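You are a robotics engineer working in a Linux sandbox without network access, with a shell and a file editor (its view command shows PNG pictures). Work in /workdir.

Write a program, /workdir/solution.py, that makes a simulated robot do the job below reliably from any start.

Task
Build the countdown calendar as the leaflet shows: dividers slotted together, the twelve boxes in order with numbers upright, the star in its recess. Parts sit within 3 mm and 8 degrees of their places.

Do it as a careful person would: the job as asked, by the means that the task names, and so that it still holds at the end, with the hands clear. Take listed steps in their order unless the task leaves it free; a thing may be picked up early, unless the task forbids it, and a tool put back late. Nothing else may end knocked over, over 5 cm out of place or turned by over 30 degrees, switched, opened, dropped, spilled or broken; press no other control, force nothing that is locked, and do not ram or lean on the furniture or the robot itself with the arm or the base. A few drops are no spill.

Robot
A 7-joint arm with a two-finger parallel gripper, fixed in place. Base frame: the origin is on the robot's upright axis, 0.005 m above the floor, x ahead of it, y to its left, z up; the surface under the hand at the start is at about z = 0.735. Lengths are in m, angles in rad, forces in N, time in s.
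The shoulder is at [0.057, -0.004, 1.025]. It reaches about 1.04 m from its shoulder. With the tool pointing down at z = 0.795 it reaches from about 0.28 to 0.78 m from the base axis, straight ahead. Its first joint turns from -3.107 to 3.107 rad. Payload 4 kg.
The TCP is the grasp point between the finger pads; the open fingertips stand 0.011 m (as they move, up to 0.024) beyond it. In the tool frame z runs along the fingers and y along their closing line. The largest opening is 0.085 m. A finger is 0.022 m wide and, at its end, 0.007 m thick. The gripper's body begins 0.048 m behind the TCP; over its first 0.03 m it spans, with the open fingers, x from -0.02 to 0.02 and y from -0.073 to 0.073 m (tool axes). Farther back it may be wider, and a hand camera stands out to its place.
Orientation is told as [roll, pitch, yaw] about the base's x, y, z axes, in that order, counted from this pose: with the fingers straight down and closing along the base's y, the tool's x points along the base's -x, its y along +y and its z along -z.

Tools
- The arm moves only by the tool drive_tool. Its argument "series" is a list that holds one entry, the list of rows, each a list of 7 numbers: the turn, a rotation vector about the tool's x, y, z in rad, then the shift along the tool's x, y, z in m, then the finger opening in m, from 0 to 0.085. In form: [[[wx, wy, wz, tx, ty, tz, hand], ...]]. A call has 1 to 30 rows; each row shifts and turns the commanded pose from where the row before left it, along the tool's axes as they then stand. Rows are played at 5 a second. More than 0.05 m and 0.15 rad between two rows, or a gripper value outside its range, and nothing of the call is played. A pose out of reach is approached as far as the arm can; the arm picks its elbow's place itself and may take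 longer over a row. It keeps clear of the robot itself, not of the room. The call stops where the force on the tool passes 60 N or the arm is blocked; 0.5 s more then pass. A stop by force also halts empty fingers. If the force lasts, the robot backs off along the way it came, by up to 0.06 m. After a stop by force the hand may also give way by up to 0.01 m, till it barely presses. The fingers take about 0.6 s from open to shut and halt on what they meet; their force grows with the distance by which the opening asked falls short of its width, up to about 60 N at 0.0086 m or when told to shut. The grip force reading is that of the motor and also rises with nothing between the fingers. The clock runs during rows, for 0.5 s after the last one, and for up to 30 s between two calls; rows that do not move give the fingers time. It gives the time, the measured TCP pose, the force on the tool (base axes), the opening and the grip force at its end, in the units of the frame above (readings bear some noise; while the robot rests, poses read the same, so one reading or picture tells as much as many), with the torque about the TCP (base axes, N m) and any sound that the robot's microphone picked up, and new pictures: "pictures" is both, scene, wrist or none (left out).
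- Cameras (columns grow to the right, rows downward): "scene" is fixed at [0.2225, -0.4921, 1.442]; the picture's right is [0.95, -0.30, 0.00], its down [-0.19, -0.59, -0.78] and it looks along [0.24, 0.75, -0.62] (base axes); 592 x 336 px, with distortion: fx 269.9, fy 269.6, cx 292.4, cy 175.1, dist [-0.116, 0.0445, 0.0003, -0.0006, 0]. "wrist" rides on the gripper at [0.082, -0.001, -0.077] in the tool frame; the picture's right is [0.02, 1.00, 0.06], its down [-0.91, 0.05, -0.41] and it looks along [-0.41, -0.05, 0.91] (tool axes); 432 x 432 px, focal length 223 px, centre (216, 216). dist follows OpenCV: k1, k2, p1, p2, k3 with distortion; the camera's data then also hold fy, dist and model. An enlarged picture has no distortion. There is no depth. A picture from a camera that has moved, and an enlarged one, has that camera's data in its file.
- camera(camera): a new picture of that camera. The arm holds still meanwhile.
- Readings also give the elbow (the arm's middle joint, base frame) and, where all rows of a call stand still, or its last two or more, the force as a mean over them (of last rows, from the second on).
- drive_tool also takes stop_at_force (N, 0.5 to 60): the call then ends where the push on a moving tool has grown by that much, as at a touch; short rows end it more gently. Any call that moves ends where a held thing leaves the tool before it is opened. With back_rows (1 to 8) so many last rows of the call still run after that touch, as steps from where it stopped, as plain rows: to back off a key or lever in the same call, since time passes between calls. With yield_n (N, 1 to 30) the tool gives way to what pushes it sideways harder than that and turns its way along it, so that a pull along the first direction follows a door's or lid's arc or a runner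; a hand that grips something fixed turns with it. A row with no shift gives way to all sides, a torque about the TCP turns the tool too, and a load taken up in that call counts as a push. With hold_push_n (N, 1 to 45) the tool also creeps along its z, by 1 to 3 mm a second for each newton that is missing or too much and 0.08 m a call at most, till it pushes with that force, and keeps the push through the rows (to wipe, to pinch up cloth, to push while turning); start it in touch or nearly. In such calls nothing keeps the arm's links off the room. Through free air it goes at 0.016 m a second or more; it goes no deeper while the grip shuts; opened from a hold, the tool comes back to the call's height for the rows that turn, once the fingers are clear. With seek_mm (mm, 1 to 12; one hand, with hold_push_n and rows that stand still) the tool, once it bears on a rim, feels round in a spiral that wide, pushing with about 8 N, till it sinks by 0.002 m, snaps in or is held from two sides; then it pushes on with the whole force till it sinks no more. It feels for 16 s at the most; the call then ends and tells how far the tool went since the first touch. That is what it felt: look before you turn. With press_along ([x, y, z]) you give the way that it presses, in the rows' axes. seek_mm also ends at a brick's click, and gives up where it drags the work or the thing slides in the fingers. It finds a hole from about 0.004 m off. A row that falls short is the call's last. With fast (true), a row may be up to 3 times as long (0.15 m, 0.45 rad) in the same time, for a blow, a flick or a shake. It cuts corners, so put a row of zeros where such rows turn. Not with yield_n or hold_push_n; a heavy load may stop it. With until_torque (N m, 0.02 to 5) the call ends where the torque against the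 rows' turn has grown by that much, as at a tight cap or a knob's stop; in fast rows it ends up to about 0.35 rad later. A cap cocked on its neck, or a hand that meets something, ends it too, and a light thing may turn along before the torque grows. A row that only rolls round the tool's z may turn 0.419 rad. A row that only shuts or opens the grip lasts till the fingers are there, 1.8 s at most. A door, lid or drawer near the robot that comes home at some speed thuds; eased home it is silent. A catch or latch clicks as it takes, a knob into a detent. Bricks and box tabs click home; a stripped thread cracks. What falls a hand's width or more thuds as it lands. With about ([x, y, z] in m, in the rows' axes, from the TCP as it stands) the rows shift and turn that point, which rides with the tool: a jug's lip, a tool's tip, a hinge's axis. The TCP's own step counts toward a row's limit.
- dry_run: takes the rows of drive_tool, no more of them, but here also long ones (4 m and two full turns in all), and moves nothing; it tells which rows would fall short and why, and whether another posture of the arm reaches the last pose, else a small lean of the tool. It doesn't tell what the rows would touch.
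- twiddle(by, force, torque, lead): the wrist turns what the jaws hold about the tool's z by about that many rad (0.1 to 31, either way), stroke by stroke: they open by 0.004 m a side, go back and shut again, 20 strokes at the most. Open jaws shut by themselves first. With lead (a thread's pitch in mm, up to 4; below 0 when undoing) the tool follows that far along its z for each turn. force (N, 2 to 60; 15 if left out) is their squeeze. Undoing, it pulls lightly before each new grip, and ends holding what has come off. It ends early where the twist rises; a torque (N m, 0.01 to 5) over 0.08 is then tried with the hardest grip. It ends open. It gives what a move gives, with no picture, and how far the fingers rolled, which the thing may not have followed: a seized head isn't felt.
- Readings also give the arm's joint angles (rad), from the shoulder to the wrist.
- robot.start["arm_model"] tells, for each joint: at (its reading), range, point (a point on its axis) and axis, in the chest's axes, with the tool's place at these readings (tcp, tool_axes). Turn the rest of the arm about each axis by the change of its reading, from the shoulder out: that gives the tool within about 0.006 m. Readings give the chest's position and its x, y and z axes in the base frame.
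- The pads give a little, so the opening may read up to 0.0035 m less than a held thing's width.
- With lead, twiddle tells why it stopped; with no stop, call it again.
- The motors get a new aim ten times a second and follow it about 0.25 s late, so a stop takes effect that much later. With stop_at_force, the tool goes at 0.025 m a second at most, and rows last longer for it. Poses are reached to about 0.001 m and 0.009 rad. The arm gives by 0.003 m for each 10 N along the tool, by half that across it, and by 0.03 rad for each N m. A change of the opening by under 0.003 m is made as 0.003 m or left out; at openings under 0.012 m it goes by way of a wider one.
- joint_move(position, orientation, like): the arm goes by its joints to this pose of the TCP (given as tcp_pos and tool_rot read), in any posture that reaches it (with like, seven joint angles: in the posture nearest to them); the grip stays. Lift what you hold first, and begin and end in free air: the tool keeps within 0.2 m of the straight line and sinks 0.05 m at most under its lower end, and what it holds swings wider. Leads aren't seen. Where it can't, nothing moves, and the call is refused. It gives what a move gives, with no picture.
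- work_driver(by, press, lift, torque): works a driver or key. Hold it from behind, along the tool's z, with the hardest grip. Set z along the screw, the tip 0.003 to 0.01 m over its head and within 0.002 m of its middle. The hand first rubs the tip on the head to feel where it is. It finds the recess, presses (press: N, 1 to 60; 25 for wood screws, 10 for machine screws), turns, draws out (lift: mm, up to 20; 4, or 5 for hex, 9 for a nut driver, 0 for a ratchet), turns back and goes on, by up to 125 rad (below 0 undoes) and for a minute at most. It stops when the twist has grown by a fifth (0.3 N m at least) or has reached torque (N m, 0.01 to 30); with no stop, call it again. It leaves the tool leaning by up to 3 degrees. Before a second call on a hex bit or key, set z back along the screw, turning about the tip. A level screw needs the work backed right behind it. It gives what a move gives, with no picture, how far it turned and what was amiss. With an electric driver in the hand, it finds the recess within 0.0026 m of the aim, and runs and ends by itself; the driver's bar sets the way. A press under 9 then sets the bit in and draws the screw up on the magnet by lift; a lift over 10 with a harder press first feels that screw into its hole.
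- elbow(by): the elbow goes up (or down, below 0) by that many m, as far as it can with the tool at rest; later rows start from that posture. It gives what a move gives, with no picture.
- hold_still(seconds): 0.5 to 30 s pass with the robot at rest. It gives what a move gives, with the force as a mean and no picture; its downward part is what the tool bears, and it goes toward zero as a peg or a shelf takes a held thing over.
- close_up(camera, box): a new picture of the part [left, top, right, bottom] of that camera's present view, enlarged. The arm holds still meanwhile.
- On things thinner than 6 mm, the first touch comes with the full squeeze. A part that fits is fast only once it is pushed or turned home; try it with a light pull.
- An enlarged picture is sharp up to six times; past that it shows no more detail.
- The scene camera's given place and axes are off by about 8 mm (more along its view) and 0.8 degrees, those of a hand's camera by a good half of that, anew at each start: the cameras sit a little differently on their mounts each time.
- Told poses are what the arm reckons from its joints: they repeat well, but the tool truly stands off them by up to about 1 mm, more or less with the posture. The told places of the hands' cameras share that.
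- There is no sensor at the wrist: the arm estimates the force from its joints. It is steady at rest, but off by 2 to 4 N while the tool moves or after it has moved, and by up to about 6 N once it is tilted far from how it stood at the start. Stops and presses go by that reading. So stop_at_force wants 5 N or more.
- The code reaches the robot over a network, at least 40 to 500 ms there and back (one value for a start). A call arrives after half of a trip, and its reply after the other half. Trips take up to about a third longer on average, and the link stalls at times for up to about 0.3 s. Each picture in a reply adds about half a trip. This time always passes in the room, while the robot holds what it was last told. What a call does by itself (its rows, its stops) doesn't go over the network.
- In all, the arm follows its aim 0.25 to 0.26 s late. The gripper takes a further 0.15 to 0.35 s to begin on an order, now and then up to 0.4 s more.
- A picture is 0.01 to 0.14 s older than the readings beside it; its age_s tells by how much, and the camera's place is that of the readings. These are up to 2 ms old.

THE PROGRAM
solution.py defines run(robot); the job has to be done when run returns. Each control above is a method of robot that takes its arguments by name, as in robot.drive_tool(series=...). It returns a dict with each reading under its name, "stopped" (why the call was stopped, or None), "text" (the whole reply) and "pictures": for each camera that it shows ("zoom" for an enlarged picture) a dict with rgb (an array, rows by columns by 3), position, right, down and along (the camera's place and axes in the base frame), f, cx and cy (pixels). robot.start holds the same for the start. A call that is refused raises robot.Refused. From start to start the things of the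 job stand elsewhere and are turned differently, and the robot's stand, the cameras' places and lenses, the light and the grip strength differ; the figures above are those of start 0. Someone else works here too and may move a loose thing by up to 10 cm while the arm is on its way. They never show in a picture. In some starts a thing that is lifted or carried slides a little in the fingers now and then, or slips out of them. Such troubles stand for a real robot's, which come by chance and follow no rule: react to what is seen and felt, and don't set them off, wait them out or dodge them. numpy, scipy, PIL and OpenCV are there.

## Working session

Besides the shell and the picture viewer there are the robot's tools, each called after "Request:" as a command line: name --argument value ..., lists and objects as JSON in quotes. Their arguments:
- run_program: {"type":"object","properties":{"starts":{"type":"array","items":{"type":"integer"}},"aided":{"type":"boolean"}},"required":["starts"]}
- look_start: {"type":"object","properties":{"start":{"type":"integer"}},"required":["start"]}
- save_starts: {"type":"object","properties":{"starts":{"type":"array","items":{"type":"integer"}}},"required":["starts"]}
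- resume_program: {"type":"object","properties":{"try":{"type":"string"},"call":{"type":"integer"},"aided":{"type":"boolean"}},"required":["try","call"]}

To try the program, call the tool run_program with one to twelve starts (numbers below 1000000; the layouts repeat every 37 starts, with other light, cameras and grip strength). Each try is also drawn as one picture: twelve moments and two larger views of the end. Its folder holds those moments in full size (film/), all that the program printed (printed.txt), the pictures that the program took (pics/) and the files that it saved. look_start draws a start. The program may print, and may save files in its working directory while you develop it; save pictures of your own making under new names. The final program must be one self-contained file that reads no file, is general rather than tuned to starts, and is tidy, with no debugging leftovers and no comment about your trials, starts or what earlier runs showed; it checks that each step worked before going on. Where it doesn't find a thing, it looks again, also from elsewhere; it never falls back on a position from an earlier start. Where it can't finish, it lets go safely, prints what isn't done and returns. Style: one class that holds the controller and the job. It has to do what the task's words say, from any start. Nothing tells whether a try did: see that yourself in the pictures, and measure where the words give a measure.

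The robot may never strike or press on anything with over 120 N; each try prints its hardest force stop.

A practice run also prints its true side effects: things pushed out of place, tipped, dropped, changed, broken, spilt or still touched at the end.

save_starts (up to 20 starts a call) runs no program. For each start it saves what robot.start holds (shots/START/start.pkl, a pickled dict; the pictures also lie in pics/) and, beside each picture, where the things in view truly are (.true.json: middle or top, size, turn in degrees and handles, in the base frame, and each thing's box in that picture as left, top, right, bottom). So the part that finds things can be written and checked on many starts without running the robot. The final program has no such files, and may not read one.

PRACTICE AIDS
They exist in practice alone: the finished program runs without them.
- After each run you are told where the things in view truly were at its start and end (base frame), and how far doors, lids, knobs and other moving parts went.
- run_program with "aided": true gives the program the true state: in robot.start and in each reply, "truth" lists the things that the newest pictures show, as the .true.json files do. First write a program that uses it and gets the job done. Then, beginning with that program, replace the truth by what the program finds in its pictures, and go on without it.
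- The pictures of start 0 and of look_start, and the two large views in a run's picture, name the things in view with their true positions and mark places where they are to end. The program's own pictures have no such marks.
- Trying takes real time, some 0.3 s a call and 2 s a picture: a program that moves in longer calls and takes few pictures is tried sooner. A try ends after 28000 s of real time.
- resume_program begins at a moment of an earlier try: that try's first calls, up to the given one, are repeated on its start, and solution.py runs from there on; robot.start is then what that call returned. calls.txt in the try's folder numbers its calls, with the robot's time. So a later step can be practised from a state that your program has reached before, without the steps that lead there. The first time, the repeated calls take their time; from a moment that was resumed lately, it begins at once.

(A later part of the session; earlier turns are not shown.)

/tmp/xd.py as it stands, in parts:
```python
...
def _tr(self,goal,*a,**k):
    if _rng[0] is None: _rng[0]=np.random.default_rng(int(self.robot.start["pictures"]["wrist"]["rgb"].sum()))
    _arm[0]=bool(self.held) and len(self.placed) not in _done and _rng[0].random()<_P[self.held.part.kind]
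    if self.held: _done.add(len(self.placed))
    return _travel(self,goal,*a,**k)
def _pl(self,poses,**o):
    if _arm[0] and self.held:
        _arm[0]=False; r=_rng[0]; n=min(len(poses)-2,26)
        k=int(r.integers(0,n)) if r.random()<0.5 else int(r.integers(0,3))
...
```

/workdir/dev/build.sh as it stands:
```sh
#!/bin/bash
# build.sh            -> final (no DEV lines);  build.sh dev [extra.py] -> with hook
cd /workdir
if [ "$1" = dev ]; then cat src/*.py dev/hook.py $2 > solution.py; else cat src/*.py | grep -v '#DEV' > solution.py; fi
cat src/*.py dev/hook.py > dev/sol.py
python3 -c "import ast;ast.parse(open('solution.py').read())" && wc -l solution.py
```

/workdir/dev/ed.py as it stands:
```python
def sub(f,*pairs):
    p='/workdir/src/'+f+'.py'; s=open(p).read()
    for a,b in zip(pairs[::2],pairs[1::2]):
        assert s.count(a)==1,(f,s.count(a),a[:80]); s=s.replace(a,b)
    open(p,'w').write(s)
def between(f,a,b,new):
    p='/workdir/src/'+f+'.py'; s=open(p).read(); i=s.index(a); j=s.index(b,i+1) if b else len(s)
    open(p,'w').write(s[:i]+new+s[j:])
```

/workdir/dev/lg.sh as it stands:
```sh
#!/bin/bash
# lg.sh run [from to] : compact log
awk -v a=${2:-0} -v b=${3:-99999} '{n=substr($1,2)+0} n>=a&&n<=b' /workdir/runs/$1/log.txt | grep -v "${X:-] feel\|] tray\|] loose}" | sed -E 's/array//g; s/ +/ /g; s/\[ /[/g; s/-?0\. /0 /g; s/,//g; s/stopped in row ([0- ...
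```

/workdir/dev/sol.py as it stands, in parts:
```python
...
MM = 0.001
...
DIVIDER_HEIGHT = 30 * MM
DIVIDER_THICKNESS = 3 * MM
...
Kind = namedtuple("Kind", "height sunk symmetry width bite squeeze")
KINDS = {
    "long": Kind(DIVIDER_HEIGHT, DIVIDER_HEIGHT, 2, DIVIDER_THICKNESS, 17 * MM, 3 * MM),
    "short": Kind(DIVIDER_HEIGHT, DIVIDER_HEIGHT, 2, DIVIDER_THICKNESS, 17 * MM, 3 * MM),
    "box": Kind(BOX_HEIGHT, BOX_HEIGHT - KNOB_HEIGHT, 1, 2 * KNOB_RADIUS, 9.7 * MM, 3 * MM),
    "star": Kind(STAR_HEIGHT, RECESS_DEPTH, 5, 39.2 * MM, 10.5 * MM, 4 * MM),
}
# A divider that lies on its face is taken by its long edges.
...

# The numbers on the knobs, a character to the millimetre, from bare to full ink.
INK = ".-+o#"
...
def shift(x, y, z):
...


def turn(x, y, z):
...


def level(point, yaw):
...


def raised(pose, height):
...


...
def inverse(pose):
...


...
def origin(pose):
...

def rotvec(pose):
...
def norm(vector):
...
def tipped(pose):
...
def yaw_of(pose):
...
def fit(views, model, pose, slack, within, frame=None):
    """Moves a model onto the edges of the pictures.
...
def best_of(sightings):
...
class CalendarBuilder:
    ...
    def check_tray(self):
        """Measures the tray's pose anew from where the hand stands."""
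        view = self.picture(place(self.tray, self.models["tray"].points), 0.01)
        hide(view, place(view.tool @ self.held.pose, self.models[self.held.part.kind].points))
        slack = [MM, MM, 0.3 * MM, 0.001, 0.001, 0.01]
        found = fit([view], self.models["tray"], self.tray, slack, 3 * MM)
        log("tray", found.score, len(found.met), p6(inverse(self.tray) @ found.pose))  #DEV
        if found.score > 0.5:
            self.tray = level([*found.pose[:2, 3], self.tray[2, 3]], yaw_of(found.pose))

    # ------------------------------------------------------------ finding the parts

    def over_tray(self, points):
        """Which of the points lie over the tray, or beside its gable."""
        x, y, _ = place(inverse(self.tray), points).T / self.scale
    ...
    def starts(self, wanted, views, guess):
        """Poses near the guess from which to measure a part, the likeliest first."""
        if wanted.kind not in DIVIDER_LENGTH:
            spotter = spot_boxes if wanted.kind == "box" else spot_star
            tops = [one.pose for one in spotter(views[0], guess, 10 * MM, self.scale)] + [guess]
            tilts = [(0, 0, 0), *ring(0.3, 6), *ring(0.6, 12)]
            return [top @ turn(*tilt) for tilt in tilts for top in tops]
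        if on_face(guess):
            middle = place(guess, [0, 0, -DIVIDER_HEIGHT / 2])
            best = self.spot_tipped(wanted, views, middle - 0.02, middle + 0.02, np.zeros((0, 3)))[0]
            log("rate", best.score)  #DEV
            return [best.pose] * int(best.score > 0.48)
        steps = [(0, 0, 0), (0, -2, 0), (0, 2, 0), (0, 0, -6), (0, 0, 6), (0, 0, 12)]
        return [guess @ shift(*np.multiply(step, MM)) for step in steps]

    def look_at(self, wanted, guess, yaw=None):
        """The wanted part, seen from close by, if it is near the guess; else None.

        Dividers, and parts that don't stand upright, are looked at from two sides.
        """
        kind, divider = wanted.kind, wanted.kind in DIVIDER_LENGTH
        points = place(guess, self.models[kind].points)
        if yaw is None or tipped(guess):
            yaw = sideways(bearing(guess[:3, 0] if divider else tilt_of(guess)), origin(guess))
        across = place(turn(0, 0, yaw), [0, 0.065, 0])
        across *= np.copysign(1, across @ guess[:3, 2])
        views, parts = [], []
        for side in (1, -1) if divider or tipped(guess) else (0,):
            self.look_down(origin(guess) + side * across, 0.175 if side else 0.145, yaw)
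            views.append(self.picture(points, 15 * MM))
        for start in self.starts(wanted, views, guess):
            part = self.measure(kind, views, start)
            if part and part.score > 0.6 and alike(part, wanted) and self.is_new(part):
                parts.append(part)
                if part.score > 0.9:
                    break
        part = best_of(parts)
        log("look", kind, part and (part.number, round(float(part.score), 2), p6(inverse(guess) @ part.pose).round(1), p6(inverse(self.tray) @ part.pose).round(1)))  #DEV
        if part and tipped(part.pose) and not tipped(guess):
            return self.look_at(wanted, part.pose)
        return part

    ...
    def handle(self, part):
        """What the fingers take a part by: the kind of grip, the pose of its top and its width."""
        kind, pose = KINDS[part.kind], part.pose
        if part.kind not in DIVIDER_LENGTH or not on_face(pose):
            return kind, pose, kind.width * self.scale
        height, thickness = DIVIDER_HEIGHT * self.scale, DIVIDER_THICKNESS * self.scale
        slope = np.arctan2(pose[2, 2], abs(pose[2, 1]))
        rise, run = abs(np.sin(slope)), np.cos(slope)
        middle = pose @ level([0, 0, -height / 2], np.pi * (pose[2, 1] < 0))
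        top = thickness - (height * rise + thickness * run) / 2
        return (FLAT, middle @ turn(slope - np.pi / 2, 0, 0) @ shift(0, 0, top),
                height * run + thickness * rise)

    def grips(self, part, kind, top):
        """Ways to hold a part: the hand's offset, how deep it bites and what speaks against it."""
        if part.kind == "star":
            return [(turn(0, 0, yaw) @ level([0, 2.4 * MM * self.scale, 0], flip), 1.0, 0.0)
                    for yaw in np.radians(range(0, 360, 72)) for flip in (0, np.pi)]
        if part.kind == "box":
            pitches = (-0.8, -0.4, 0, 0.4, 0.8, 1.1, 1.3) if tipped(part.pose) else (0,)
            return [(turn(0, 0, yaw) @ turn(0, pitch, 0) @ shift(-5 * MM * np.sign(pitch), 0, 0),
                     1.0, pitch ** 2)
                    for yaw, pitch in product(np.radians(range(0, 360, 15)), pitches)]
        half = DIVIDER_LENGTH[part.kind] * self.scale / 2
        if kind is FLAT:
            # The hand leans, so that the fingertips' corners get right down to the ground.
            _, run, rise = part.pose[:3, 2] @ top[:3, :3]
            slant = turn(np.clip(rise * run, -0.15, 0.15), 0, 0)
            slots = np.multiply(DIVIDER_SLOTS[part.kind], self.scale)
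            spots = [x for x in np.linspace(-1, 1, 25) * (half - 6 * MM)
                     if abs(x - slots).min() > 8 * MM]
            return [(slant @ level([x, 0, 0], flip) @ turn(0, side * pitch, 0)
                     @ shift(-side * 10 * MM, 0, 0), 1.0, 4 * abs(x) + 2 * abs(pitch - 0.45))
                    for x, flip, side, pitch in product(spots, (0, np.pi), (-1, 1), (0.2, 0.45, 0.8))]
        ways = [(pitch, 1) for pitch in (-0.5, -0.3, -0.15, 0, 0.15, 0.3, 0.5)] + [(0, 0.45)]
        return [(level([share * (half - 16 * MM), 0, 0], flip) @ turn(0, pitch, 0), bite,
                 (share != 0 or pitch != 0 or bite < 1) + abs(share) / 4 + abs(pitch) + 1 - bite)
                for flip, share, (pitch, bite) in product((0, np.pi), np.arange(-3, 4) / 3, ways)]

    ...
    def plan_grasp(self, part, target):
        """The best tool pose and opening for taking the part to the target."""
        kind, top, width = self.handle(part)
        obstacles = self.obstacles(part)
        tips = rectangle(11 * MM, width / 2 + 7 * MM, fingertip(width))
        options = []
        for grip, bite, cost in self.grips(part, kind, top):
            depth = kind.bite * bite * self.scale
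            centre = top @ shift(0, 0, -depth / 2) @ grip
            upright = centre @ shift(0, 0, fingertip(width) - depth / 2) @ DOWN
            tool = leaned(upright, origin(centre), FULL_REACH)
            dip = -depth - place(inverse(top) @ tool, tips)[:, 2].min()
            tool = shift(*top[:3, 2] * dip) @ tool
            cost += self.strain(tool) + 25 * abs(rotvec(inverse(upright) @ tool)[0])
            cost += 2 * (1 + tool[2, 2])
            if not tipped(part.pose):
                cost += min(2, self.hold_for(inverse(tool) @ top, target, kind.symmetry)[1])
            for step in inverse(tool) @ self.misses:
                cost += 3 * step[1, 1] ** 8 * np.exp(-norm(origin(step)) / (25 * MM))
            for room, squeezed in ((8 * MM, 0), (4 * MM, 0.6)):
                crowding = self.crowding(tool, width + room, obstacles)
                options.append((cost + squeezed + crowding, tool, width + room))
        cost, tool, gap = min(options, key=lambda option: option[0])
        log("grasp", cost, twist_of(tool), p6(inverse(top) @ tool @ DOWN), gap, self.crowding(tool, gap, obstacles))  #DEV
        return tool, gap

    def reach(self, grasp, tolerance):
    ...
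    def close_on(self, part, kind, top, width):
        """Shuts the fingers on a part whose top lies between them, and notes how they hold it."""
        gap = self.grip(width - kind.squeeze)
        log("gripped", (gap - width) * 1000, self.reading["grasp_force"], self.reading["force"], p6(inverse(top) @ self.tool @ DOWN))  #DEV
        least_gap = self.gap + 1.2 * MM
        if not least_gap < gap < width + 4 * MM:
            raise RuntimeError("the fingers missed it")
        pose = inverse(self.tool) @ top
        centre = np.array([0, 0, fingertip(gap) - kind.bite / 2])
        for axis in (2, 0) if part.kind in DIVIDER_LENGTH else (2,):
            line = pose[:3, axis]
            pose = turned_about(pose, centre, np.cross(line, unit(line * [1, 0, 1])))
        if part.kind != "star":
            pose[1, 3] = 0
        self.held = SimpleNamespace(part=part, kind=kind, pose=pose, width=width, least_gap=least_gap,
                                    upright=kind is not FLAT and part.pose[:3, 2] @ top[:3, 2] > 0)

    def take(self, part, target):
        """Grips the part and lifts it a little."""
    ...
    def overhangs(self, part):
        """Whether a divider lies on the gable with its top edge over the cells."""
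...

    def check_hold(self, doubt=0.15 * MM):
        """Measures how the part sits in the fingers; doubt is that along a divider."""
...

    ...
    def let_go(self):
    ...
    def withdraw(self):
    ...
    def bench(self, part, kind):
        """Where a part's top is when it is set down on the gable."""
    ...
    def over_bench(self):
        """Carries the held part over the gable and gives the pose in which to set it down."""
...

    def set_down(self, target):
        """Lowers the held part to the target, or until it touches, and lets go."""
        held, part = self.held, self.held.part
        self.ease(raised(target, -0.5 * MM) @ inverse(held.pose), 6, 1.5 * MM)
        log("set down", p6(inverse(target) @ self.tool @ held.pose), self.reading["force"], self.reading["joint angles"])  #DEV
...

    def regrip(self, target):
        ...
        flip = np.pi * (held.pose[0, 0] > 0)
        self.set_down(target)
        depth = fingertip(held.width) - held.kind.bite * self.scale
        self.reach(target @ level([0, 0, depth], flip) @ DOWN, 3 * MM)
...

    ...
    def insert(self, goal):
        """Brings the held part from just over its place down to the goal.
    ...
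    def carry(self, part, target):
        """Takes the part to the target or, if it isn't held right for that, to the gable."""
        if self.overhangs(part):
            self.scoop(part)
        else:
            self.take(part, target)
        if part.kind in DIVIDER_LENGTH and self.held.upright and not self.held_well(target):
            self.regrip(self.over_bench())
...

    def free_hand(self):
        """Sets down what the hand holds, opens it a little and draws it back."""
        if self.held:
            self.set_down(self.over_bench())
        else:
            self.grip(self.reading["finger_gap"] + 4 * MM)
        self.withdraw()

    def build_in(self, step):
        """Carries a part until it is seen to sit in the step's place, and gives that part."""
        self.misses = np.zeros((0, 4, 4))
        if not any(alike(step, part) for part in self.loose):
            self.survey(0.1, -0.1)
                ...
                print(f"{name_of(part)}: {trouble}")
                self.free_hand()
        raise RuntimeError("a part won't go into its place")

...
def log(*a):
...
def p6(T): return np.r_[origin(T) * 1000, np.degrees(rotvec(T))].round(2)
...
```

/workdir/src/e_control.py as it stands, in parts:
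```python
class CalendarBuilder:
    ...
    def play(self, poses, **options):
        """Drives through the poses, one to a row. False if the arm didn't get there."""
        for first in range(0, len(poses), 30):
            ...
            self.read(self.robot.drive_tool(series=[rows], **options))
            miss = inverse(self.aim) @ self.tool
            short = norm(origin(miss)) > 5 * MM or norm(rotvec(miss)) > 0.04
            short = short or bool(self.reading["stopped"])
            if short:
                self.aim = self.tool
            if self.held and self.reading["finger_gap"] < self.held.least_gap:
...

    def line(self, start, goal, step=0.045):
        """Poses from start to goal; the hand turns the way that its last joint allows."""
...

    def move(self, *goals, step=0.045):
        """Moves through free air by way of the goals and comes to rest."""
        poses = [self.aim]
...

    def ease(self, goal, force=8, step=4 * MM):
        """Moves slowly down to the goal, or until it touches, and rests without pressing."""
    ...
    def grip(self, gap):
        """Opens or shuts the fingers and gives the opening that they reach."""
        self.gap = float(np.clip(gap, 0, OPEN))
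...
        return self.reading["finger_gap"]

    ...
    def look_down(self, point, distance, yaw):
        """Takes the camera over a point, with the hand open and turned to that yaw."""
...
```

Request:
run_program --starts '[86,93,106,95]'

```text
start 86: the program ran to its end; ended at 797 s after 369 calls; force stops 0; side effects: count short was dropped, not set down; picture: runs/029_start86/film.png
truly, at the start (base frame, m): long divider middle [0.426, 0.616, 0.767], turned 132.0 degrees; long divider middle [0.446, 0.634, 0.767], turned 129.0 degrees; short divider middle [0.667, 0.255, 0.767], turned 129.0 degrees; short divider middle [0.7, 0.282, 0.767], turned 129.0 degrees; short divider middle [0.715, 0.31, 0.767], turned 133.0 degrees; green countdown box middle [0.632, 0.14, 0.773], turned 107.0 degrees; white countdown box middle [0.329, 0.608, 0.773], turned 71.0 degrees; gold countdown box middle [0.824, 0.196, 0.773], turned -92.0 degrees; pink countdown box middle [0.574, 0.172, 0.773], turned 132.0 degrees; blue countdown box middle [0.382, 0.352, 0.773], turned -154.0 degrees; red countdown box middle [0.598, 0.277, 0.773], turned -67.0 degrees; teal countdown box middle [0.24, 0.69, 0.767], turned 64.0 degrees; cream countdown box middle [0.272, 0.458, 0.773], turned -3.0 degrees; yellow countdown box middle [0.473, 0.257, 0.773], turned 78.0 degrees; purple countdown box middle [0.41, 0.523, 0.773], turned -89.0 degrees; silver countdown box middle [0.618, 0.212, 0.773], turned 107.0 degrees
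truly, at the end (base frame, m): long divider middle [0.524, 0.414, 0.771], turned 129.0 degrees; long divider middle [0.491, 0.388, 0.771], turned 129.0 degrees; short divider middle [0.481, 0.433, 0.771], turned -141.0 degrees; short divider middle [0.533, 0.368, 0.771], turned -141.0 degrees; short divider middle [0.71, 0.3, 0.76], turned 123.0 degrees; green countdown box middle [0.633, 0.141, 0.773], turned 108.0 degrees; gold countdown box middle [0.825, 0.198, 0.773], turned -92.0 degrees; pink countdown box middle [0.576, 0.172, 0.773], turned 132.0 degrees; blue countdown box middle [0.383, 0.353, 0.773], turned -154.0 degrees; red countdown box middle [0.599, 0.278, 0.773], turned -67.0 degrees; teal countdown box middle [0.24, 0.69, 0.767], turned 64.0 degrees; cream countdown box middle [0.273, 0.458, 0.773], turned -3.0 degrees; yellow countdown box middle [0.475, 0.258, 0.773], turned 78.0 degrees; purple countdown box middle [0.411, 0.523, 0.773], turned -89.0 degrees; silver countdown box middle [0.62, 0.213, 0.773], turned 107.0 degrees; brown countdown box middle [0.373, 0.45, 0.773], turned 64.0 degrees
Stopped: it slipped out of the fingers. Not done: short divi

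start 93: the program ran to its end; ended at 1106 s after 662 calls; force stops 0; side effects: none; picture: runs/029_start93/film.png
truly, at the start (base frame, m): long divider middle [0.393, 0.604, 0.767], turned 131.0 degrees; long divider middle [0.454, 0.632, 0.767], turned 128.0 degrees; short divider middle [0.667, 0.268, 0.767], turned 130.0 degrees; short divider middle [0.686, 0.291, 0.767], turned 131.0 degrees; short divider middle [0.718, 0.318, 0.767], turned 131.0 degrees; green countdown box middle [0.568, 0.149, 0.772], turned 125.0 degrees; white countdown box middle [0.415, 0.307, 0.772], turned 5.0 degrees; gold countdown box middle [0.309, 0.594, 0.772], turned 98.0 degrees; pink countdown box middle [0.336, 0.39, 0.772], turned -136.0 degrees; blue countdown box middle [0.392, 0.497, 0.772], turned 17.0 degrees; red countdown box middle [0.603, 0.213, 0.772], turned 114.0 degrees; teal countdown box middle [0.174, 0.516, 0.77], turned -37.0 degrees; cream countdown box middle [0.816, 0.276, 0.767], turned 58.0 degrees; yellow countdown box middle [0.285, 0.532, 0.772], turned -123.0 degrees; purple countdown box middle [0.533, 0.243, 0.772], turned -55.0 degrees; silver countdown box middle [0.324, 0.457, 0.772], turned 103.0 degrees
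truly, at the end (base frame, m): long divider middle [0.505, 0.413, 0.77], turned 130.0 degrees; long divider middle [0.474, 0.387, 0.77], turned 130.0 degrees; short divider middle [0.545, 0.445, 0.786], turned 131.0 degrees; short divider middle [0.463, 0.432, 0.77], turned -140.0 degrees; short divider middle [0.516, 0.369, 0.77], turned -140.0 degrees; white countdown box middle [0.411, 0.306, 0.772], turned 4.0 degrees; gold countdown box middle [0.309, 0.595, 0.772], turned 97.0 degrees; pink countdown box middle [0.334, 0.391, 0.772], turned -137.0 degrees; blue countdown box middle [0.39, 0.497, 0.772], turned 16.0 degrees; teal countdown box middle [0.174, 0.515, 0.769], turned -39.0 degrees; yellow countdown box middle [0.285, 0.533, 0.772], turned -124.0 degrees; purple countdown box middle [0.529, 0.242, 0.772], turned -55.0 degrees; silver countdown box middle [0.323, 0.457, 0.772], turned 103.0 degrees; red calendar frame middle [0.514, 0.42, 0.768], turned -50.0 degrees; green project board middle [0.487, 0.398, 0.755], turned -50.0 degrees; calendar leaflet middle [0.639, 0.667, 0.87], turned -60.0 degrees
Stopped: a part won't go into its place. Not done: short div

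start 106: the program ran to its end; ended at 463 s after 229 calls; force stops 0; side effects: none; picture: runs/029_start106/film.png
truly, at the start (base frame, m): long divider middle [0.202, 0.696, 0.752], turned 149.0 degrees; long divider middle [0.25, 0.746, 0.752], turned 143.0 degrees; short divider middle [0.564, 0.447, 0.752], turned 149.0 degrees; short divider middle [0.581, 0.473, 0.752], turned 149.0 degrees; short divider middle [0.613, 0.5, 0.752], turned 151.0 degrees; green countdown box middle [0.277, 0.436, 0.757], turned 108.0 degrees; white countdown box middle [0.099, 0.514, 0.757], turned -143.0 degrees; gold countdown box middle [0.23, 0.606, 0.757], turned -129.0 degrees; pink countdown box middle [0.018, 0.586, 0.757], turned -154.0 degrees; blue countdown box middle [0.474, 0.292, 0.757], turned 7.0 degrees; red countdown box middle [0.197, 0.465, 0.757], turned -1.0 degrees; teal countdown box middle [0.528, 0.369, 0.757], turned 172.0 degrees; cream countdown box middle [0.144, 0.533, 0.757], turned -106.0 degrees; yellow countdown box middle [0.473, 0.371, 0.757], turned 180.0 degrees; purple countdown box middle [0.37, 0.367, 0.757], turned 106.0 degrees; silver countdown box middle [0.188, 0.66, 0.757], turned 73.0 degrees
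truly, at the end (base frame, m): long divider middle [0.374, 0.548, 0.756], turned 149.0 degrees; long divider middle [0.353, 0.513, 0.756], turned 149.0 degrees; short divider middle [0.328, 0.552, 0.756], turned -121.0 degrees; short divider middle [0.363, 0.531, 0.756], turned 59.0 degrees; short divider middle [0.4, 0.509, 0.756], turned -122.0 degrees; green countdown box middle [0.277, 0.436, 0.757], turned 107.0 degrees; white countdown box middle [0.099, 0.514, 0.757], turned -143.0 degrees; gold countdown box middle [0.23, 0.606, 0.757], turned -129.0 degrees; pink countdown box middle [0.018, 0.586, 0.757], turned -154.0 degrees; blue countdown box middle [0.474, 0.292, 0.757], turned 7.0 degrees; red countdown box middle [0.197, 0.465, 0.757], turned -1.0 degrees; teal countdown box middle [0.528, 0.369, 0.757], turned 172.0 degrees; cream countdown box middle [0.144, 0.533, 0.757], turned -106.0 degrees; yellow countdown box middle [0.473, 0.371, 0.757], turned 180.0 degrees; purple countdown box middle [0.37, 0.367, 0.757], turned 106.0 degrees; silver countdown box middle [0.188, 0.66, 0.757], turned 73.0 degrees

start 95: the program ran to its end; ended at 593 s after 273 calls; force stops 0; side effects: count short was dropped, not set down; picture: runs/029_start95/film.png
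truly, at the start (base frame, m): long divider middle [0.271, 0.703, 0.764], turned 145.0 degrees; long divider middle [0.302, 0.748, 0.764], turned 145.0 degrees; short divider middle [0.634, 0.423, 0.764], turned 145.0 degrees; short divider middle [0.673, 0.466, 0.764], turned 147.0 degrees; short divider middle [0.679, 0.486, 0.764], turned 145.0 degrees; green countdown box middle [0.474, 0.356, 0.77], turned 175.0 degrees; white countdown box middle [0.225, 0.612, 0.77], turned 88.0 degrees; gold countdown box middle [0.652, 0.331, 0.77], turned -117.0 degrees; pink countdown box middle [0.29, 0.561, 0.77], turned 144.0 degrees; blue countdown box middle [0.651, 0.209, 0.77], turned -6.0 degrees; red countdown box middle [0.405, 0.395, 0.77], turned 177.0 degrees; teal countdown box middle [0.087, 0.683, 0.77], turned -134.0 degrees; cream countdown box middle [0.27, 0.501, 0.77], turned 176.0 degrees; yellow countdown box middle [0.182, 0.557, 0.77], turned 121.0 degrees; purple countdown box middle [0.057, 0.592, 0.77], turned 123.0 degrees; silver countdown box middle [0.546, 0.305, 0.77], turned -94.0 degrees
truly, at the end (base frame, m): long divider middle [0.442, 0.539, 0.768], turned 145.0 degrees; long divider middle [0.418, 0.503, 0.768], turned -35.0 degrees; short divider middle [0.394, 0.546, 0.768], turned -125.0 degrees; short divider middle [0.619, 0.498, 0.76], turned 148.0 degrees; short divider middle [0.466, 0.496, 0.768], turned -125.0 degrees; green countdown box middle [0.475, 0.357, 0.77], turned 176.0 degrees; white countdown box middle [0.225, 0.612, 0.77], turned 88.0 degrees; gold countdown box middle [0.653, 0.332, 0.77], turned -117.0 degrees; pink countdown box middle [0.291, 0.562, 0.77], turned 144.0 degrees; red countdown box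 middle [0.406, 0.396, 0.77], turned 177.0 degrees; teal countdown box middle [0.087, 0.683, 0.77], turned -134.0 degrees; cream countdown box middle [0.27, 0.501, 0.77], turned 176.0 degrees; yellow countdown box middle [0.182, 0.557, 0.77], turned 121.0 degrees; purple countdown box middle [0.057, 0.592, 0.77], turned 123.0 degrees; silver countdown box middle [0.546, 0.306, 0.77], turned -94.0 degrees; brown countdown box middle [0.545, 0.405, 0.77], turned -152.0 degrees
Stopped: it slipped out of the fingers. Not done: short divi
```

```bash
cd /workdir && python3 dev/ev.py runs/029* | cut -c1-600
```

```text
029_start106 7 steps
   long 0@39: G64 set-0.2 G64 in0
   long 0@67: G63 set0.0 G63 in1
   short 0@114: G63 DROP !slipped124 f0.8 r0.82 G63 set-0.1 G63 in0
   short 0@162: r0.82 gnd-2.7 G26 DROP !slipped174 f0.8 r0.82 gnd-1.4 G29 set1.8 r0.80 scoop204 P15N3 G63 set4.6 G63 in0
029_start86 5 steps
   long 0@60: G15 DROP !slipped70 f0.8 r0.84 gnd-0.8 G19 !slipped90 f0.8 r0.76 gnd-2.7 G19 set4.0 r0.81 scoop118 P6N7 G15 set4.7 G16 !slipped128 f0.8 r0.83 gnd-0.8 G19 set0.8 r0.81 scoop158 P7N7 G16 set4.5 G15 in1
   short 0@180: G15 DROP !slipped190 f0.9 r0.86 gnd-2.4 G20 set3.7 r0.78 scoop218 P7N7 G16 set4.5 G15 in1
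   short 0@239: G15 DROP !slipped249 G15 in1
   short 0@280: G15 DROP !slipped290 f0.7 r0.76 gnd-0.4 G4 !slipped309 f0.8 r0.79 gnd0.5 G20 !missed327 r0.64 gnd0.6 G5 !slipped340 f0.7 r0.66 !way354 r0.69 gnd-0.5 G18 !stuck367 Traceback368
029_start93 5 steps
   long 0@39: G80 DROP !slipped49 G80 in1
   long 0@79: G80 set-0.2 G80 in1
   short 0@105: G80 DROP !slipped115 f0.7 r0.67 G80 in1
   short 0@174: r0.78 gnd-0.6 G36 !missed184 r0.85 gnd-0.9 G19 !missed196 r0.73 gnd-2.6 G68 !missed207 r0.67 gnd2.2 G69 !missed218 r0.77 gnd-2.8 G33 DROP !slipped232 f0.8 r0.78 gnd-2.5 G32 set0.3 r0.78 scoop260 P19N3 G80 set5.0 G80 in28 in28 set-0.1 G80 in28 in28 set-0.0 none348 f0.8 r0.81 gnd-1.3 G33 set1.2 r0.82 scoop376 P19N3 G80 set4.5 G80 in27 in28 set0.3 G80 in27 in27 set0.0 none474 f0.8 r0.82 gnd-1.1 G33 set0.7 r0.80 scoop502 P19N3 G80 set4.7 G80 in27 in28 set-0.0 G80 in28 in28 set0.0 G80 in27 in28 set-0.1 none640 f0.9 r0.84 gnd-1.3 G34 set-0.4 Traceback661
029_start95 5 steps
   long 0@66: G74 set0.8 G75 in1
   short 0@97: G74 DROP !slipped107 G74 in0
   short 0@135: G74 DROP !slipped145 f0.4 r0.48 none157 f0.3 none161 f0.3 none165 none169 f0.3 r0.38 none179 f0.4 r0.44 none183 f0.4 r0.45 none187 f0.3 r0.33 none197 f0.3 f0.4 r0.45 none207 f0.3 none211 f0.3 none215 f0.5 r0.46 none225 f0.4 r0.50 G75 set1.3 G74 in1
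   short 0@259: r0.77 gnd-1.2 G75 !stuck270 DROP Traceback272
```

```bash
cd /workdir; X="] feel\|] rate\|] hold" ; export X; dev/lg.sh 029_start93 178 218 | cut -c1-125; X="] feel" dev/lg.sh 029_start93 268 276; echo; dev/lg.sh 029_start86 302 368 | grep -v "fallen\|grasp" | cut -c1-125; echo; dev/lg.sh 029_start95 262 272 | cut -c1-125; python3 dev/looks.py 029 6 0.36 93:178,190,201 86:302,321,360 95:157,229,263 | cut -c1-70
```

```text
[178] look short (0 0.84 ([-1.  -0.2 0.7 -0.2 0.1 -179.9]) ([213.6 37.6 -19.9 68.9 -0.1 -0.4]))
[178] grasp 0.6201 -1.385 [51.97 3.62 25.93 39.63 -13.01 -173.13] 0.03509 0
[181] ground -0.6073 -0.6335 [-0.5 2.3 2.8]
[184] gripped 4.905 36.4 [-7.1 -2.5 21.4] [52.31 4.21 12.96 39.54 -12.27 -173.42]
[184] TROUBLE the fingers missed it [266.09 54.55 9.53 39.43 -12.4 -173.76]
[186] grasp 1.432 -1.323 [-62.77 3.53 25.21 17.83 13.36 177.75] 0.03509 0
[190] look short (0 0.91 ([-1.9 15.6 -32.1 -132.1 -0.2 0.1]) ([212.  73.2 -16.9 -63.2 0.1 -0.2]))
[190] grasp 0.6 -1.127 [56.73 3.63 25.91 -8.45 -25.73 1.93] 0.03422 0
[193] ground -0.9191 -0.8163 [1.1 0.6 1.5]
[196] gripped -2.795 19.1 [1.6 1.6 6.9] [56.56 0.94 4.04 -8.92 -26.01 2.09]
[196] TROUBLE the fingers missed it [155.33 59.99 1.23 -39.96 13.82 -173.08]
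[198] STOP stopped in row 4: the held thing left the tool; the commanded pose is now the measured one [-0.6 0.0 1.3] 0.0024
[198] grasp 2.413 -1.285 [-62.76 3.54 25.2 -8.57 11.44 -0.86] 0.03422 0
[202] look short (0 0.87 ([0.9 -2.1 -5.2 -16.5 -2.1 -6.6]) ([212.8 67.5 -17.4 -79.6 -5.6 -5.2]))
[202] grasp 1.101 -1.048 [-29.26 3.62 25.94 -8.45 -25.73 1.93] 0.036 0
[204] ground -2.59 -2.525 [-1.3 -0.2 1.7]
[207] gripped -2.795 67.9 [-0.5 0.2 0.9] [-28.88 3.03 -2.79 -8.38 -25.75 2.04]
[207] TROUBLE the fingers missed it [239.1 50.58 4.83 -28.94 12.76 -174.99]
[209] grasp 2.575 -1.012 [-57.94 3.62 25.94 -8.45 -25.73 1.93] 0.036 0
[213] look short (0 0.75 ([-0.4 3.  -1.4 14.2 2.4 7.1]) ([212.8 66.7 -20.6 -65.5 0.7 -0.1]))
[213] grasp 2.931 -1.281 [-62.76 3.54 25.2 -8.57 11.44 -0.86] 0.0346 0
[215] STOP row 8s [-1.9 0.8 3.0] 0.0347
[215] ground 2.192 2.192 [-1.9 0.8 3.0]
[217] STOP stopped in row 2: the held thing left the tool; the commanded pose is now the measured one [-1.0 -1.2 3.3] 0.0217
[218] gripped -2.795 69 [0.0 -0.5 1.8] [-61.87 3.26 5.23 -8.91 11.33 -0.97]
[218] TROUBLE the fingers missed it [274.73 50.18 -0.77 -16.9 -13.77 177.19]
[268] gripped 0.004771 79.9 [-1.2 1.5 1.2] [0.21 -0.31 8.18 -0.29 0 -0.19]
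[269] hold 0.7931 23 [-0.751 -0.2808 -0.0657] [-0.0053 0.0018 0.2435] [-0.54 -0.2808 8.1162]
[271] hold 0.8333 25 [-0.0194 -0.1401 -0.0263] [-0.0029 0.0028 0.1576] [-0.5594 -0.4209 8.09 ]
[272] tray 0.589 129 [-0.77 -0.1 0.22 -0.02 0 -0.69]
[275] STOP row 16 [-1.4 1.0 3.7] 0.0028
[275] sunk [0.7527 0.2216 27.6442] [-1.4 1.0 3.7]

[302] look short (0 0.89 ([-0.3 1.1 -0.1 -3.5 0.5 0.4]) ([201.9 121.  -18.3 -64.2 0  0.2]))
[305] ground -0.3861 -0.3828 [1.6 -1.4 0.4]
[308] gripped -2.338 4.1 [0.4 -0.2 3.8] [43.38 3.59 27.19 -8.45 -25.92 1.99]
[309] STOP stopped in row 3: the held thing left the tool; the commanded pose is now the measured one [1.5 -1.1 -1.4] 0.0221
[309] TROUBLE it slipped out of the fingers [158.48 104.89 7.6 -39.9 13. -172.76]
[321] look short (0 0.94 ([-0.1 -2.1 -0.3 0.3 -8.4 179.6]) ([202.7 117.3 -19.  0.1 -95.8 -152.2]))
[324] ground 0.5174 0.2004 [1.3 -0.7 0.6]
[327] gripped 10.86 19.5 [-2.6 -2.1 10.7] [56.84 2.16 9. -8.56 -25.62 1.62]
[327] TROUBLE the fingers missed it [145.91 102.16 4.8 -39.51 13.15 -173.32]
[333] look short (0 0.84 ([-1.2 12.2 -31.4 0.1 -165.6 -70.7]) ([204.  83.7 -21.6 69.4 0.2 0.1]))
[336] ground 0.5585 0.1851 [-1.1 2.1 1.7]
[339] gripped -2.421 5 [-1.9 0.4 5.5] [-58.63 3.16 27.39 -4.9 -25.93 0.75]
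[340] STOP stopped in row 3: the held thing left the tool; the commanded pose is now the measured one [-0.5 0.3 0.8] 0.0228
[340] TROUBLE it slipped out of the fingers [144.64 98.82 5.7 -4.98 -25.81 1.09]
[352] look short (0 0.95 ([0.6 1.8 -0.4 0.7 8.7 179.4]) ([204.5 84.5 -20.4 -0.8 -100.8 148. ]))
[354] STOP row 8s [-0.1 1.2 1.9] 0.036
[354] TROUBLE something is in the fingers' way [265.6 98.58 2. -20.28 0.77 177.95]
[360] look short (0 0.88 ([-0.1 3.4 -1.3 -2.2 9.9 179.1]) ([204.6 84.5 -24.1 74.8 1.  -0.6]))
[363] ground -0.5292 -0.5587 [0.4 1.8 3.2]
[366] gripped -1.092 17.6 [-0.5 1.0 6.7] [-67.5 1.88 23.75 68.81 -6.2 -164.43]
[367] STOP stopped in row 3: the held thing left the tool; the commanded pose is now the measured one [-1.4 1.4 0.0] 0.0245
[367] TROUBLE it is stuck [137.46 100.09 4. 66.5 -6.57 -164.97]
[368] Traceback (most recent call last):

[263] look short (0 0.86 ([1.5 0.2 -2.5 2.7 -0.2 0.5]) ([228.1 86.4 -20.2 65.8 -0.4 0.2]))
[263] grasp 6.105 -1.417 [50.02 -1.17 24.75 -43.65 -8.24 172.87] 0.03646 0
[266] ground -1.16 -0.89 [-1.7 1.9 -0.9]
[269] gripped -0.08664 74.6 [-2.3 5.3 11.2] [47.07 5.49 11.53 -44.32 -10.22 172.68]
[270] TROUBLE it is stuck [275.28 102.69 7.71 -44.47 -9.13 172.73]
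[270] DROP short 0 2 8
[272] Traceback (most recent call last):
93 178 0.84 mid [213.7  50.6 -24.9] slope 21.0 world [0.6689 0.2714 0.
93 190 0.91 mid [212.   60.7 -23.2] slope 27.0 world [0.6756 0.2791 0.Traceback (most recent call last):
  File "/workdir/dev/looks.py", line 15, in <module>
    kind,T,s=logged(d,c); m=b.models[kind]
    ^^^^^^^^
TypeError: cannot unpack non-iterable NoneType object
```

View /workdir/view/m.png

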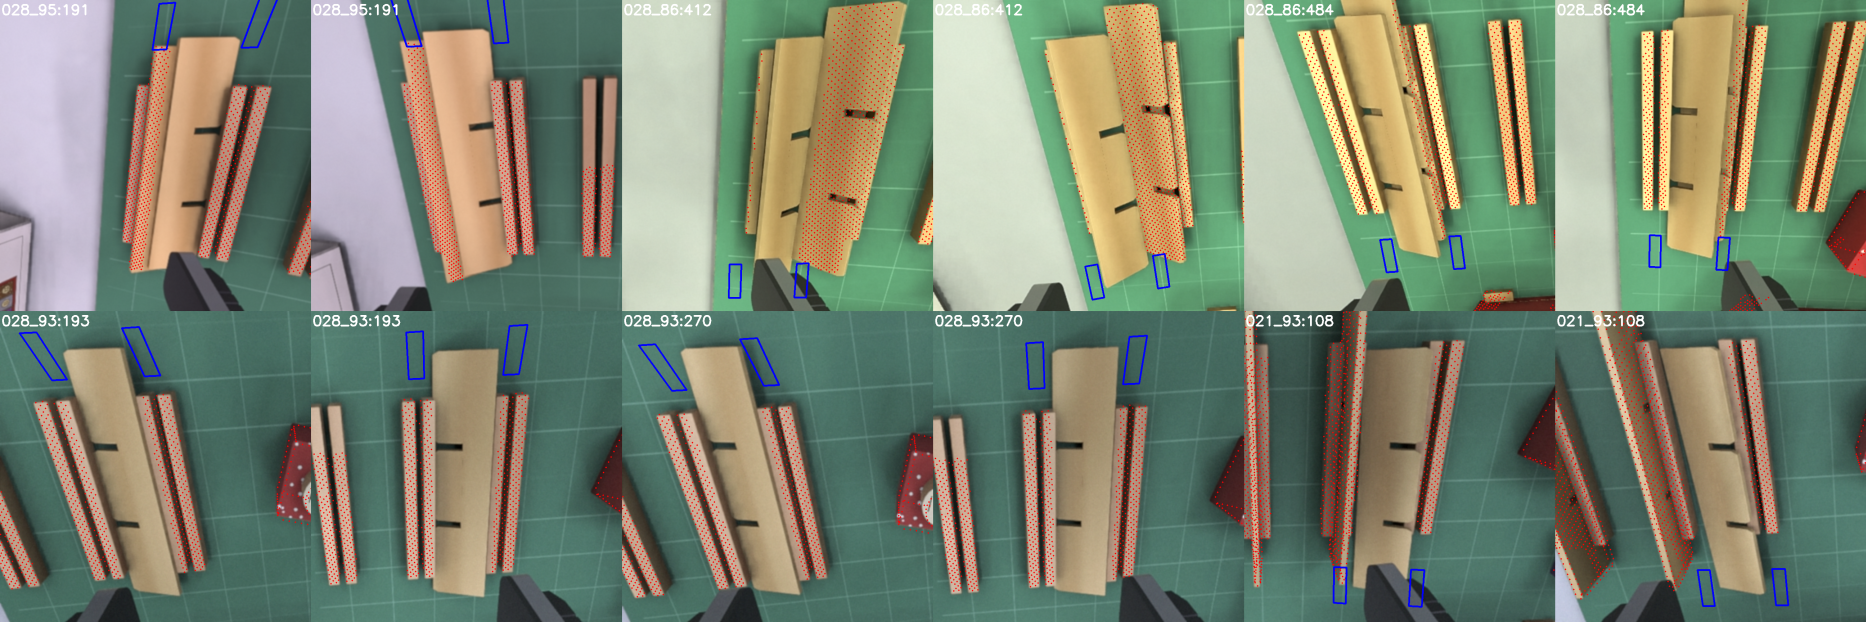

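```bash
cd /workdir && python3 dev/looks.py 029 6 0.36 93:202 86:321,360 95:157,229,263 | cut -c1-70; cat runs/02[189]*/log.txt | awk '$2=="tray"{print int($3*20)/20}' | sort | uniq -c | tr '\n' ' '
```

```text
93 202 0.87 mid [213.   53.7 -19.9] slope 10.0 world [0.6709 0.2739 0.
86 321 0.94 mid [202.7 104.5 -25.1] slope 26.0 world [0.7159 0.3078 0.
86 360 0.88 mid [204.5  98.2 -27.8] slope 15.0 world [0.7121 0.3025 0.
95 229 0.71 mid [226.4  99.  -26. ] slope 27.0 world [0.6714 0.472  0.
95 263 0.86 mid [228.2 100.  -26.3] slope 24.0 world [0.6735 0.4718 0.
     12 0.55       2 0.6       1 0.7       4 0.75       2 0.8       5 0.85      15 0.9      54 0.95 
```

View /workdir/view/m.png

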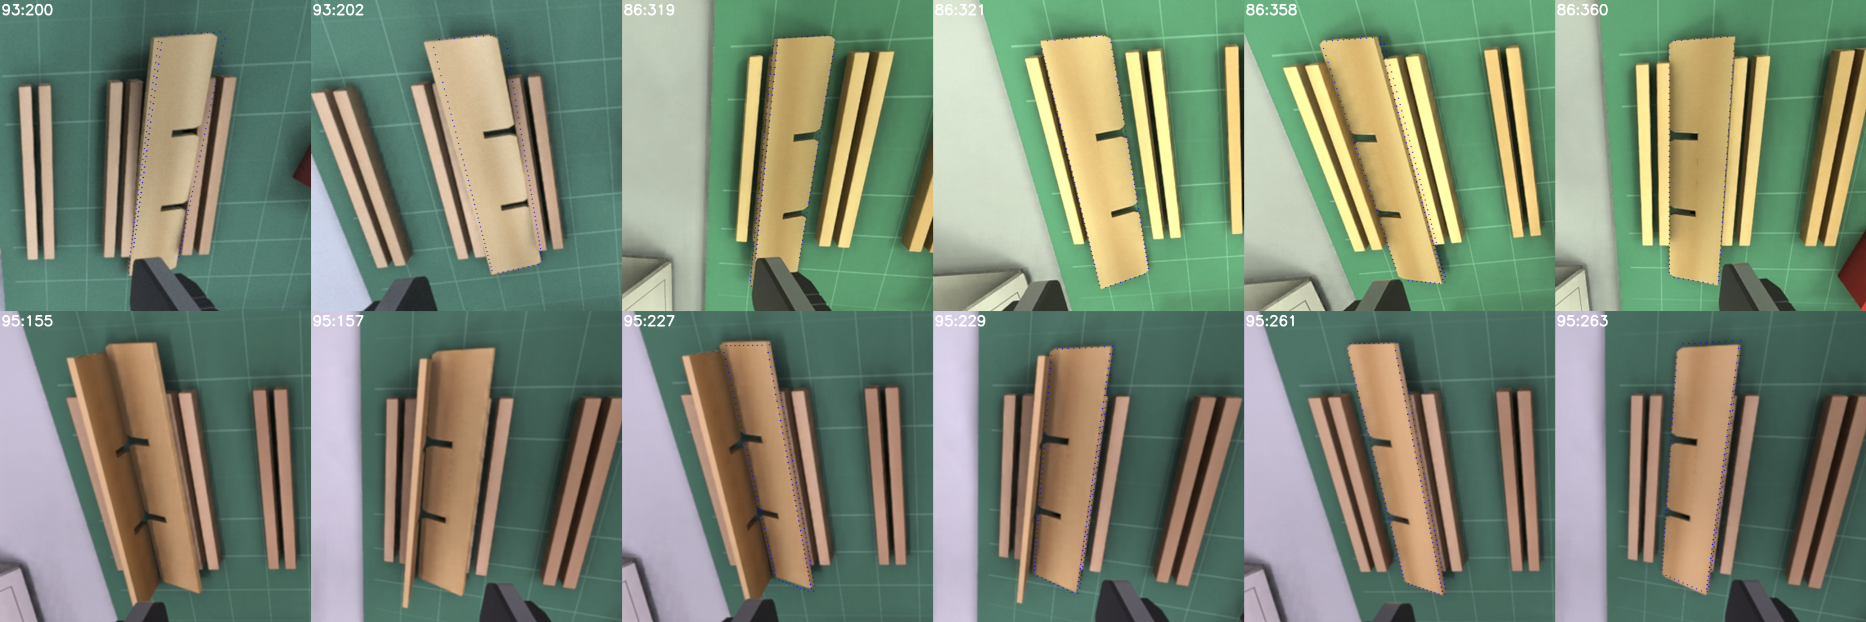

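```bash
cd /workdir && python3 - <<'EOF'
import sys; sys.path.insert(0,'dev')
from ed import *
between('a_head','# A divider that lies on its face is taken','# The numbers on the knobs',
'''# A divider that lies flat is taken by its long edges and laid on the gable, with its top edge
# overhanging the cells. One with room under an edge is scooped up by that edge, with a hand
# that leans far enough to get a finger under it.
FLAT = Kind(DIVIDER_THICKNESS, 0.0, 1, DIVIDER_HEIGHT, DIVIDER_THICKNESS, 5 * MM)
SCOOP = Kind(DIVIDER_HEIGHT, 0.0, 2, DIVIDER_THICKNESS, 8.5 * MM, 3 * MM)
OVERHANG = 9.5 * MM
SCOOP_LEAN = 0.87

''')
between('e_control','            miss = inverse(self.aim) @ self.tool\n            short =','    def line(self',
'''            stopped = self.reading["stopped"] or ""
            if stopped:
                self.aim = self.tool
            if self.held and (self.reading["finger_gap"] < self.held.least_gap
                              or "left the tool" in stopped):
                row = np.argmin([norm(origin(pose) - origin(self.tool)) for pose in poses])
                self.held, self.slip = None, origin(poses[max(0, row - 1)] @ self.held.pose)
                raise RuntimeError("it slipped out of the fingers")
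            if stopped:
                return False
        return True

''')
sub('e_control','''one to a row. False if the arm didn't get there."""''','''one to a row. False if the arm was stopped."""''',
'''and comes to rest."""''','''and comes to rest. False if hindered."""''',
'''        miss = inverse(self.aim) @ self.tool
        self.aim = self.aim @ shift(*origin(miss) * 0.4)''','''        miss = inverse(self.aim) @ self.tool
        if norm(origin(miss)) > 5 * MM or norm(rotvec(miss)) > 0.04:
            self.aim = self.tool
            return False
        self.aim = self.aim @ shift(*origin(miss) * 0.4)''',
'''        self.play([self.aim] * 2, stop_at_force=35)
''','''        if not self.play([self.aim] * 2, stop_at_force=35):
            self.play([self.aim] * 2, stop_at_force=35)
''')
between('e_control','''        slack = [MM, MM, 0.3 * MM, 0.001, 0.001, 0.01]''',None,
'''        slack = [MM, MM, 0.3 * MM, 0.001, 0.001, 0.01]
        found = best_of(fit([view], self.models["tray"], self.tray, slack, within * MM)
                        for within in (3, 7, 15))
        log("tray", found.score, len(found.met), p6(inverse(self.tray) @ found.pose))  #DEV
        if found.score > 0.5:
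            tray = level([*found.pose[:2, 3], self.tray[2, 3]], yaw_of(found.pose))
            for part in self.placed.values():
                part.pose = tray @ inverse(self.tray) @ part.pose
            self.tray = tray
''')
sub('f_find','best.score > 0.48','best.score > 0.42',
'''        for side in (1, -1) if divider or tipped(guess) else (0,):
            self.look_down(origin(guess) + side * across, 0.175 if side else 0.145, yaw)
''','''        sides = (1, 0, -1) if tipped(guess) else (1, -1) if divider else (0,)
        for side in sides:
            self.look_down(origin(guess) + side * across, 0.175 if any(sides) else 0.145, yaw)
''','are looked at from two sides.','are looked at from several sides.')
between('g_job','        height, thickness = DIVIDER_HEIGHT * self.scale, DIVIDER_THICKNESS * self.scale\n        slope','    def grips(',
'''        height, thickness = DIVIDER_HEIGHT * self.scale, DIVIDER_THICKNESS * self.scale
        slope = np.arctan2(pose[2, 2], abs(pose[2, 1]))
        middle = pose @ level([0, 0, -height / 2], np.pi * (pose[2, 1] < 0))
        middle = middle @ turn(slope - np.pi / 2, 0, 0)
        off = inverse(self.bench(part, FLAT)) @ middle
        if abs(slope) > 0.3:
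            middle, slope = middle @ turn(0, 0, np.pi * (slope < 0)), abs(slope)
            lean = np.clip(SCOOP_LEAN - slope, 0, 0.35)
        elif norm(rotvec(off)) < 0.12 and (abs(origin(off)) < [10 * MM, 2.5 * MM, 4 * MM]).all():
            lean = SCOOP_LEAN
        else:
            rise, run = abs(np.sin(slope)), np.cos(slope)
            top = thickness - (height * rise + thickness * run) / 2
            return FLAT, middle @ shift(0, 0, top), height * run + thickness * rise
        edge = middle @ turn(-slope, 0, 0) @ shift(0, -height / 2, -thickness / 2)
        width = (thickness + SCOOP.bite * self.scale * np.cos(slope + lean)) / np.sin(slope + lean)
        return SCOOP, edge @ turn(slope + lean, 0, 0) @ shift(0, width / 2, 0), width

''')
sub('g_job','''            _, run, rise = part.pose[:3, 2] @ top[:3, :3]
            slant = turn(np.clip(rise * run, -0.15, 0.15), 0, 0)
''','','''            return [(slant @ level([x, 0, 0], flip) @ turn(0, side * pitch, 0)
''','''            return [(level([x, 0, 0], flip) @ turn(0, side * pitch, 0)
''','''        if kind is FLAT:
            # The hand leans,''','''        if kind is SCOOP:
            return [(level([x, 0, 0], flip), 1.0, 10 * abs(x))
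                    for x, flip in product(np.linspace(-1, 1, 45) * (half + 2 * MM), (0, np.pi))]
        if kind is FLAT:
            # The hand leans,''','def grips(self, part, kind, top):','def grips(self, part, kind):','self.grips(part, kind, top)','self.grips(part, kind)',
'least_gap = self.gap + 1.2 * MM','least_gap = max(width - 0.6 * kind.squeeze, 1.2 * MM)')
between('g_job','''        if kind is FLAT:
            # The fingertips feel''','    def check_hold(',
'''        if kind is FLAT or kind is SCOOP:
            # The fingertips feel for the ground or the face, and close in light touch with it.
            self.reach(grasp @ shift(0, 0, 2.5 * MM), 6 * MM)
            log("ground", (self.tool[2, 3] - grasp[2, 3]) * 1000, (self.aim[2, 3] - grasp[2, 3]) * 1000, self.reading["force"])  #DEV
            self.play([raised(self.aim, -MM)] * 2)
        else:
            self.reach(grasp, 2 * MM)
            if self.tool[2, 3] < grasp[2, 3] - MM:
                self.move(raised(self.aim, 1.2 * MM))
        if kind is SCOOP or kind is FLAT and self.grip(width - kind.squeeze) < width - 2 * MM:
            top = self.scoop(top @ shift(0, 0, SCOOP.bite - kind.bite))
            kind, width = KINDS[part.kind], DIVIDER_THICKNESS * self.scale
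        self.close_on(part, kind, top, width)
        if not self.move(raised(self.aim, 12 * MM), step=6.5 * MM):
            raise RuntimeError("it is stuck")
        self.misses = self.misses[:-1]

    def scoop(self, top):
        """Shuts the fingers on a slanting divider and rises while it turns to lie along them.

        Gives the pose that its edge has then.
        """
        in_hand = inverse(self.tool) @ top
        self.grip(0)
        log("pinched", p6(inverse(top) @ self.tool @ in_hand), self.reading["force"], self.reading["finger_gap"])  #DEV
        self.move(raised(self.aim, 20 * MM), step=4 * MM)
        return self.tool @ in_hand

''')
sub('g_job','''    def set_down(self, target):
        """Lowers the held part to the target, or until it touches, and lets go."""''','''    def set_down(self, target, beyond=0.5 * MM):
        """Lowers the held part until it touches, or so far beyond the target, and lets go."""''',
'raised(target, -0.5 * MM)','raised(target, -beyond)',
'''        self.set_down(target)
        depth''','''        self.set_down(target, 20 * MM)
        depth''',
'''        if self.overhangs(part):
            self.scoop(part)
        else:
            self.take(part, target)
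''','''        self.take(part, target)
''')
between('g_job','    def free_hand(self','    def build_in(',
'''    def free_hand(self):
        """Sets down what the hand holds, opens it a little and draws it back."""
        with suppress(RuntimeError):
            if self.held:
                self.set_down(self.over_bench())
        with suppress(RuntimeError):
            if self.held:
                self.set_down(self.aim @ self.held.pose, self.aim[2, 3] - self.mat)
        self.grip(self.reading["finger_gap"] + 4 * MM)
        self.withdraw()

''')
sub('g_job','''                if self.held:
                    self.ease(raised(self.aim, self.mat - self.aim[2, 3]), 6)
                    self.let_go()
                self.withdraw()
''','''                self.free_hand()
''')
EOF
dev/build.sh dev /tmp/xd.py; python3 dev/t_plan.py 029_95:263 029_86:321 029_93:178 029_93:258 028_86:412 021_93:108 2>&1 | tail -7
```

```text
1721 solution.py
029_95:263 [0] grasp 6.105 -1.417 [ 50.02  -1.17  24.75 -43.64  -8.24 172.87] 0.03646 0
029_86:321 [0] grasp 0.5544 -1.16 [ 48.14   3.61  25.89  -8.45 -25.73   1.93] 0.03578 0
029_93:178 [0] grasp 0.6206 -1.386 [  51.97    3.62   25.93   39.63  -13.01 -173.13] 0.03508 0
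029_93:258 [0] grasp 0.3761 1.336 [ -0.58  -0.12  23.2    0.28 -25.78  -0.06] 0.03597 0
028_86:412 [0] grasp 2.201 -1.307 [ 63.85   3.56  25.11  -8.57 -11.44   0.86] 0.03226 1.237
021_93:108 [0] grasp 1.381 -1.318 [ 57.97  -3.54  25.21   8.57 -11.44  -0.86] 0.0349 0Traceback (most recent call last):
  File "<stdin>", line 39, in <module>
  File "/workdir/dev/ed.py", line 7, in between
    p='/workdir/src/'+f+'.py'; s=open(p).read(); i=s.index(a); j=s.index(b,i+1) if b else len(s)
                                                   ~~~~~~~^^^
ValueError: substring not found
```

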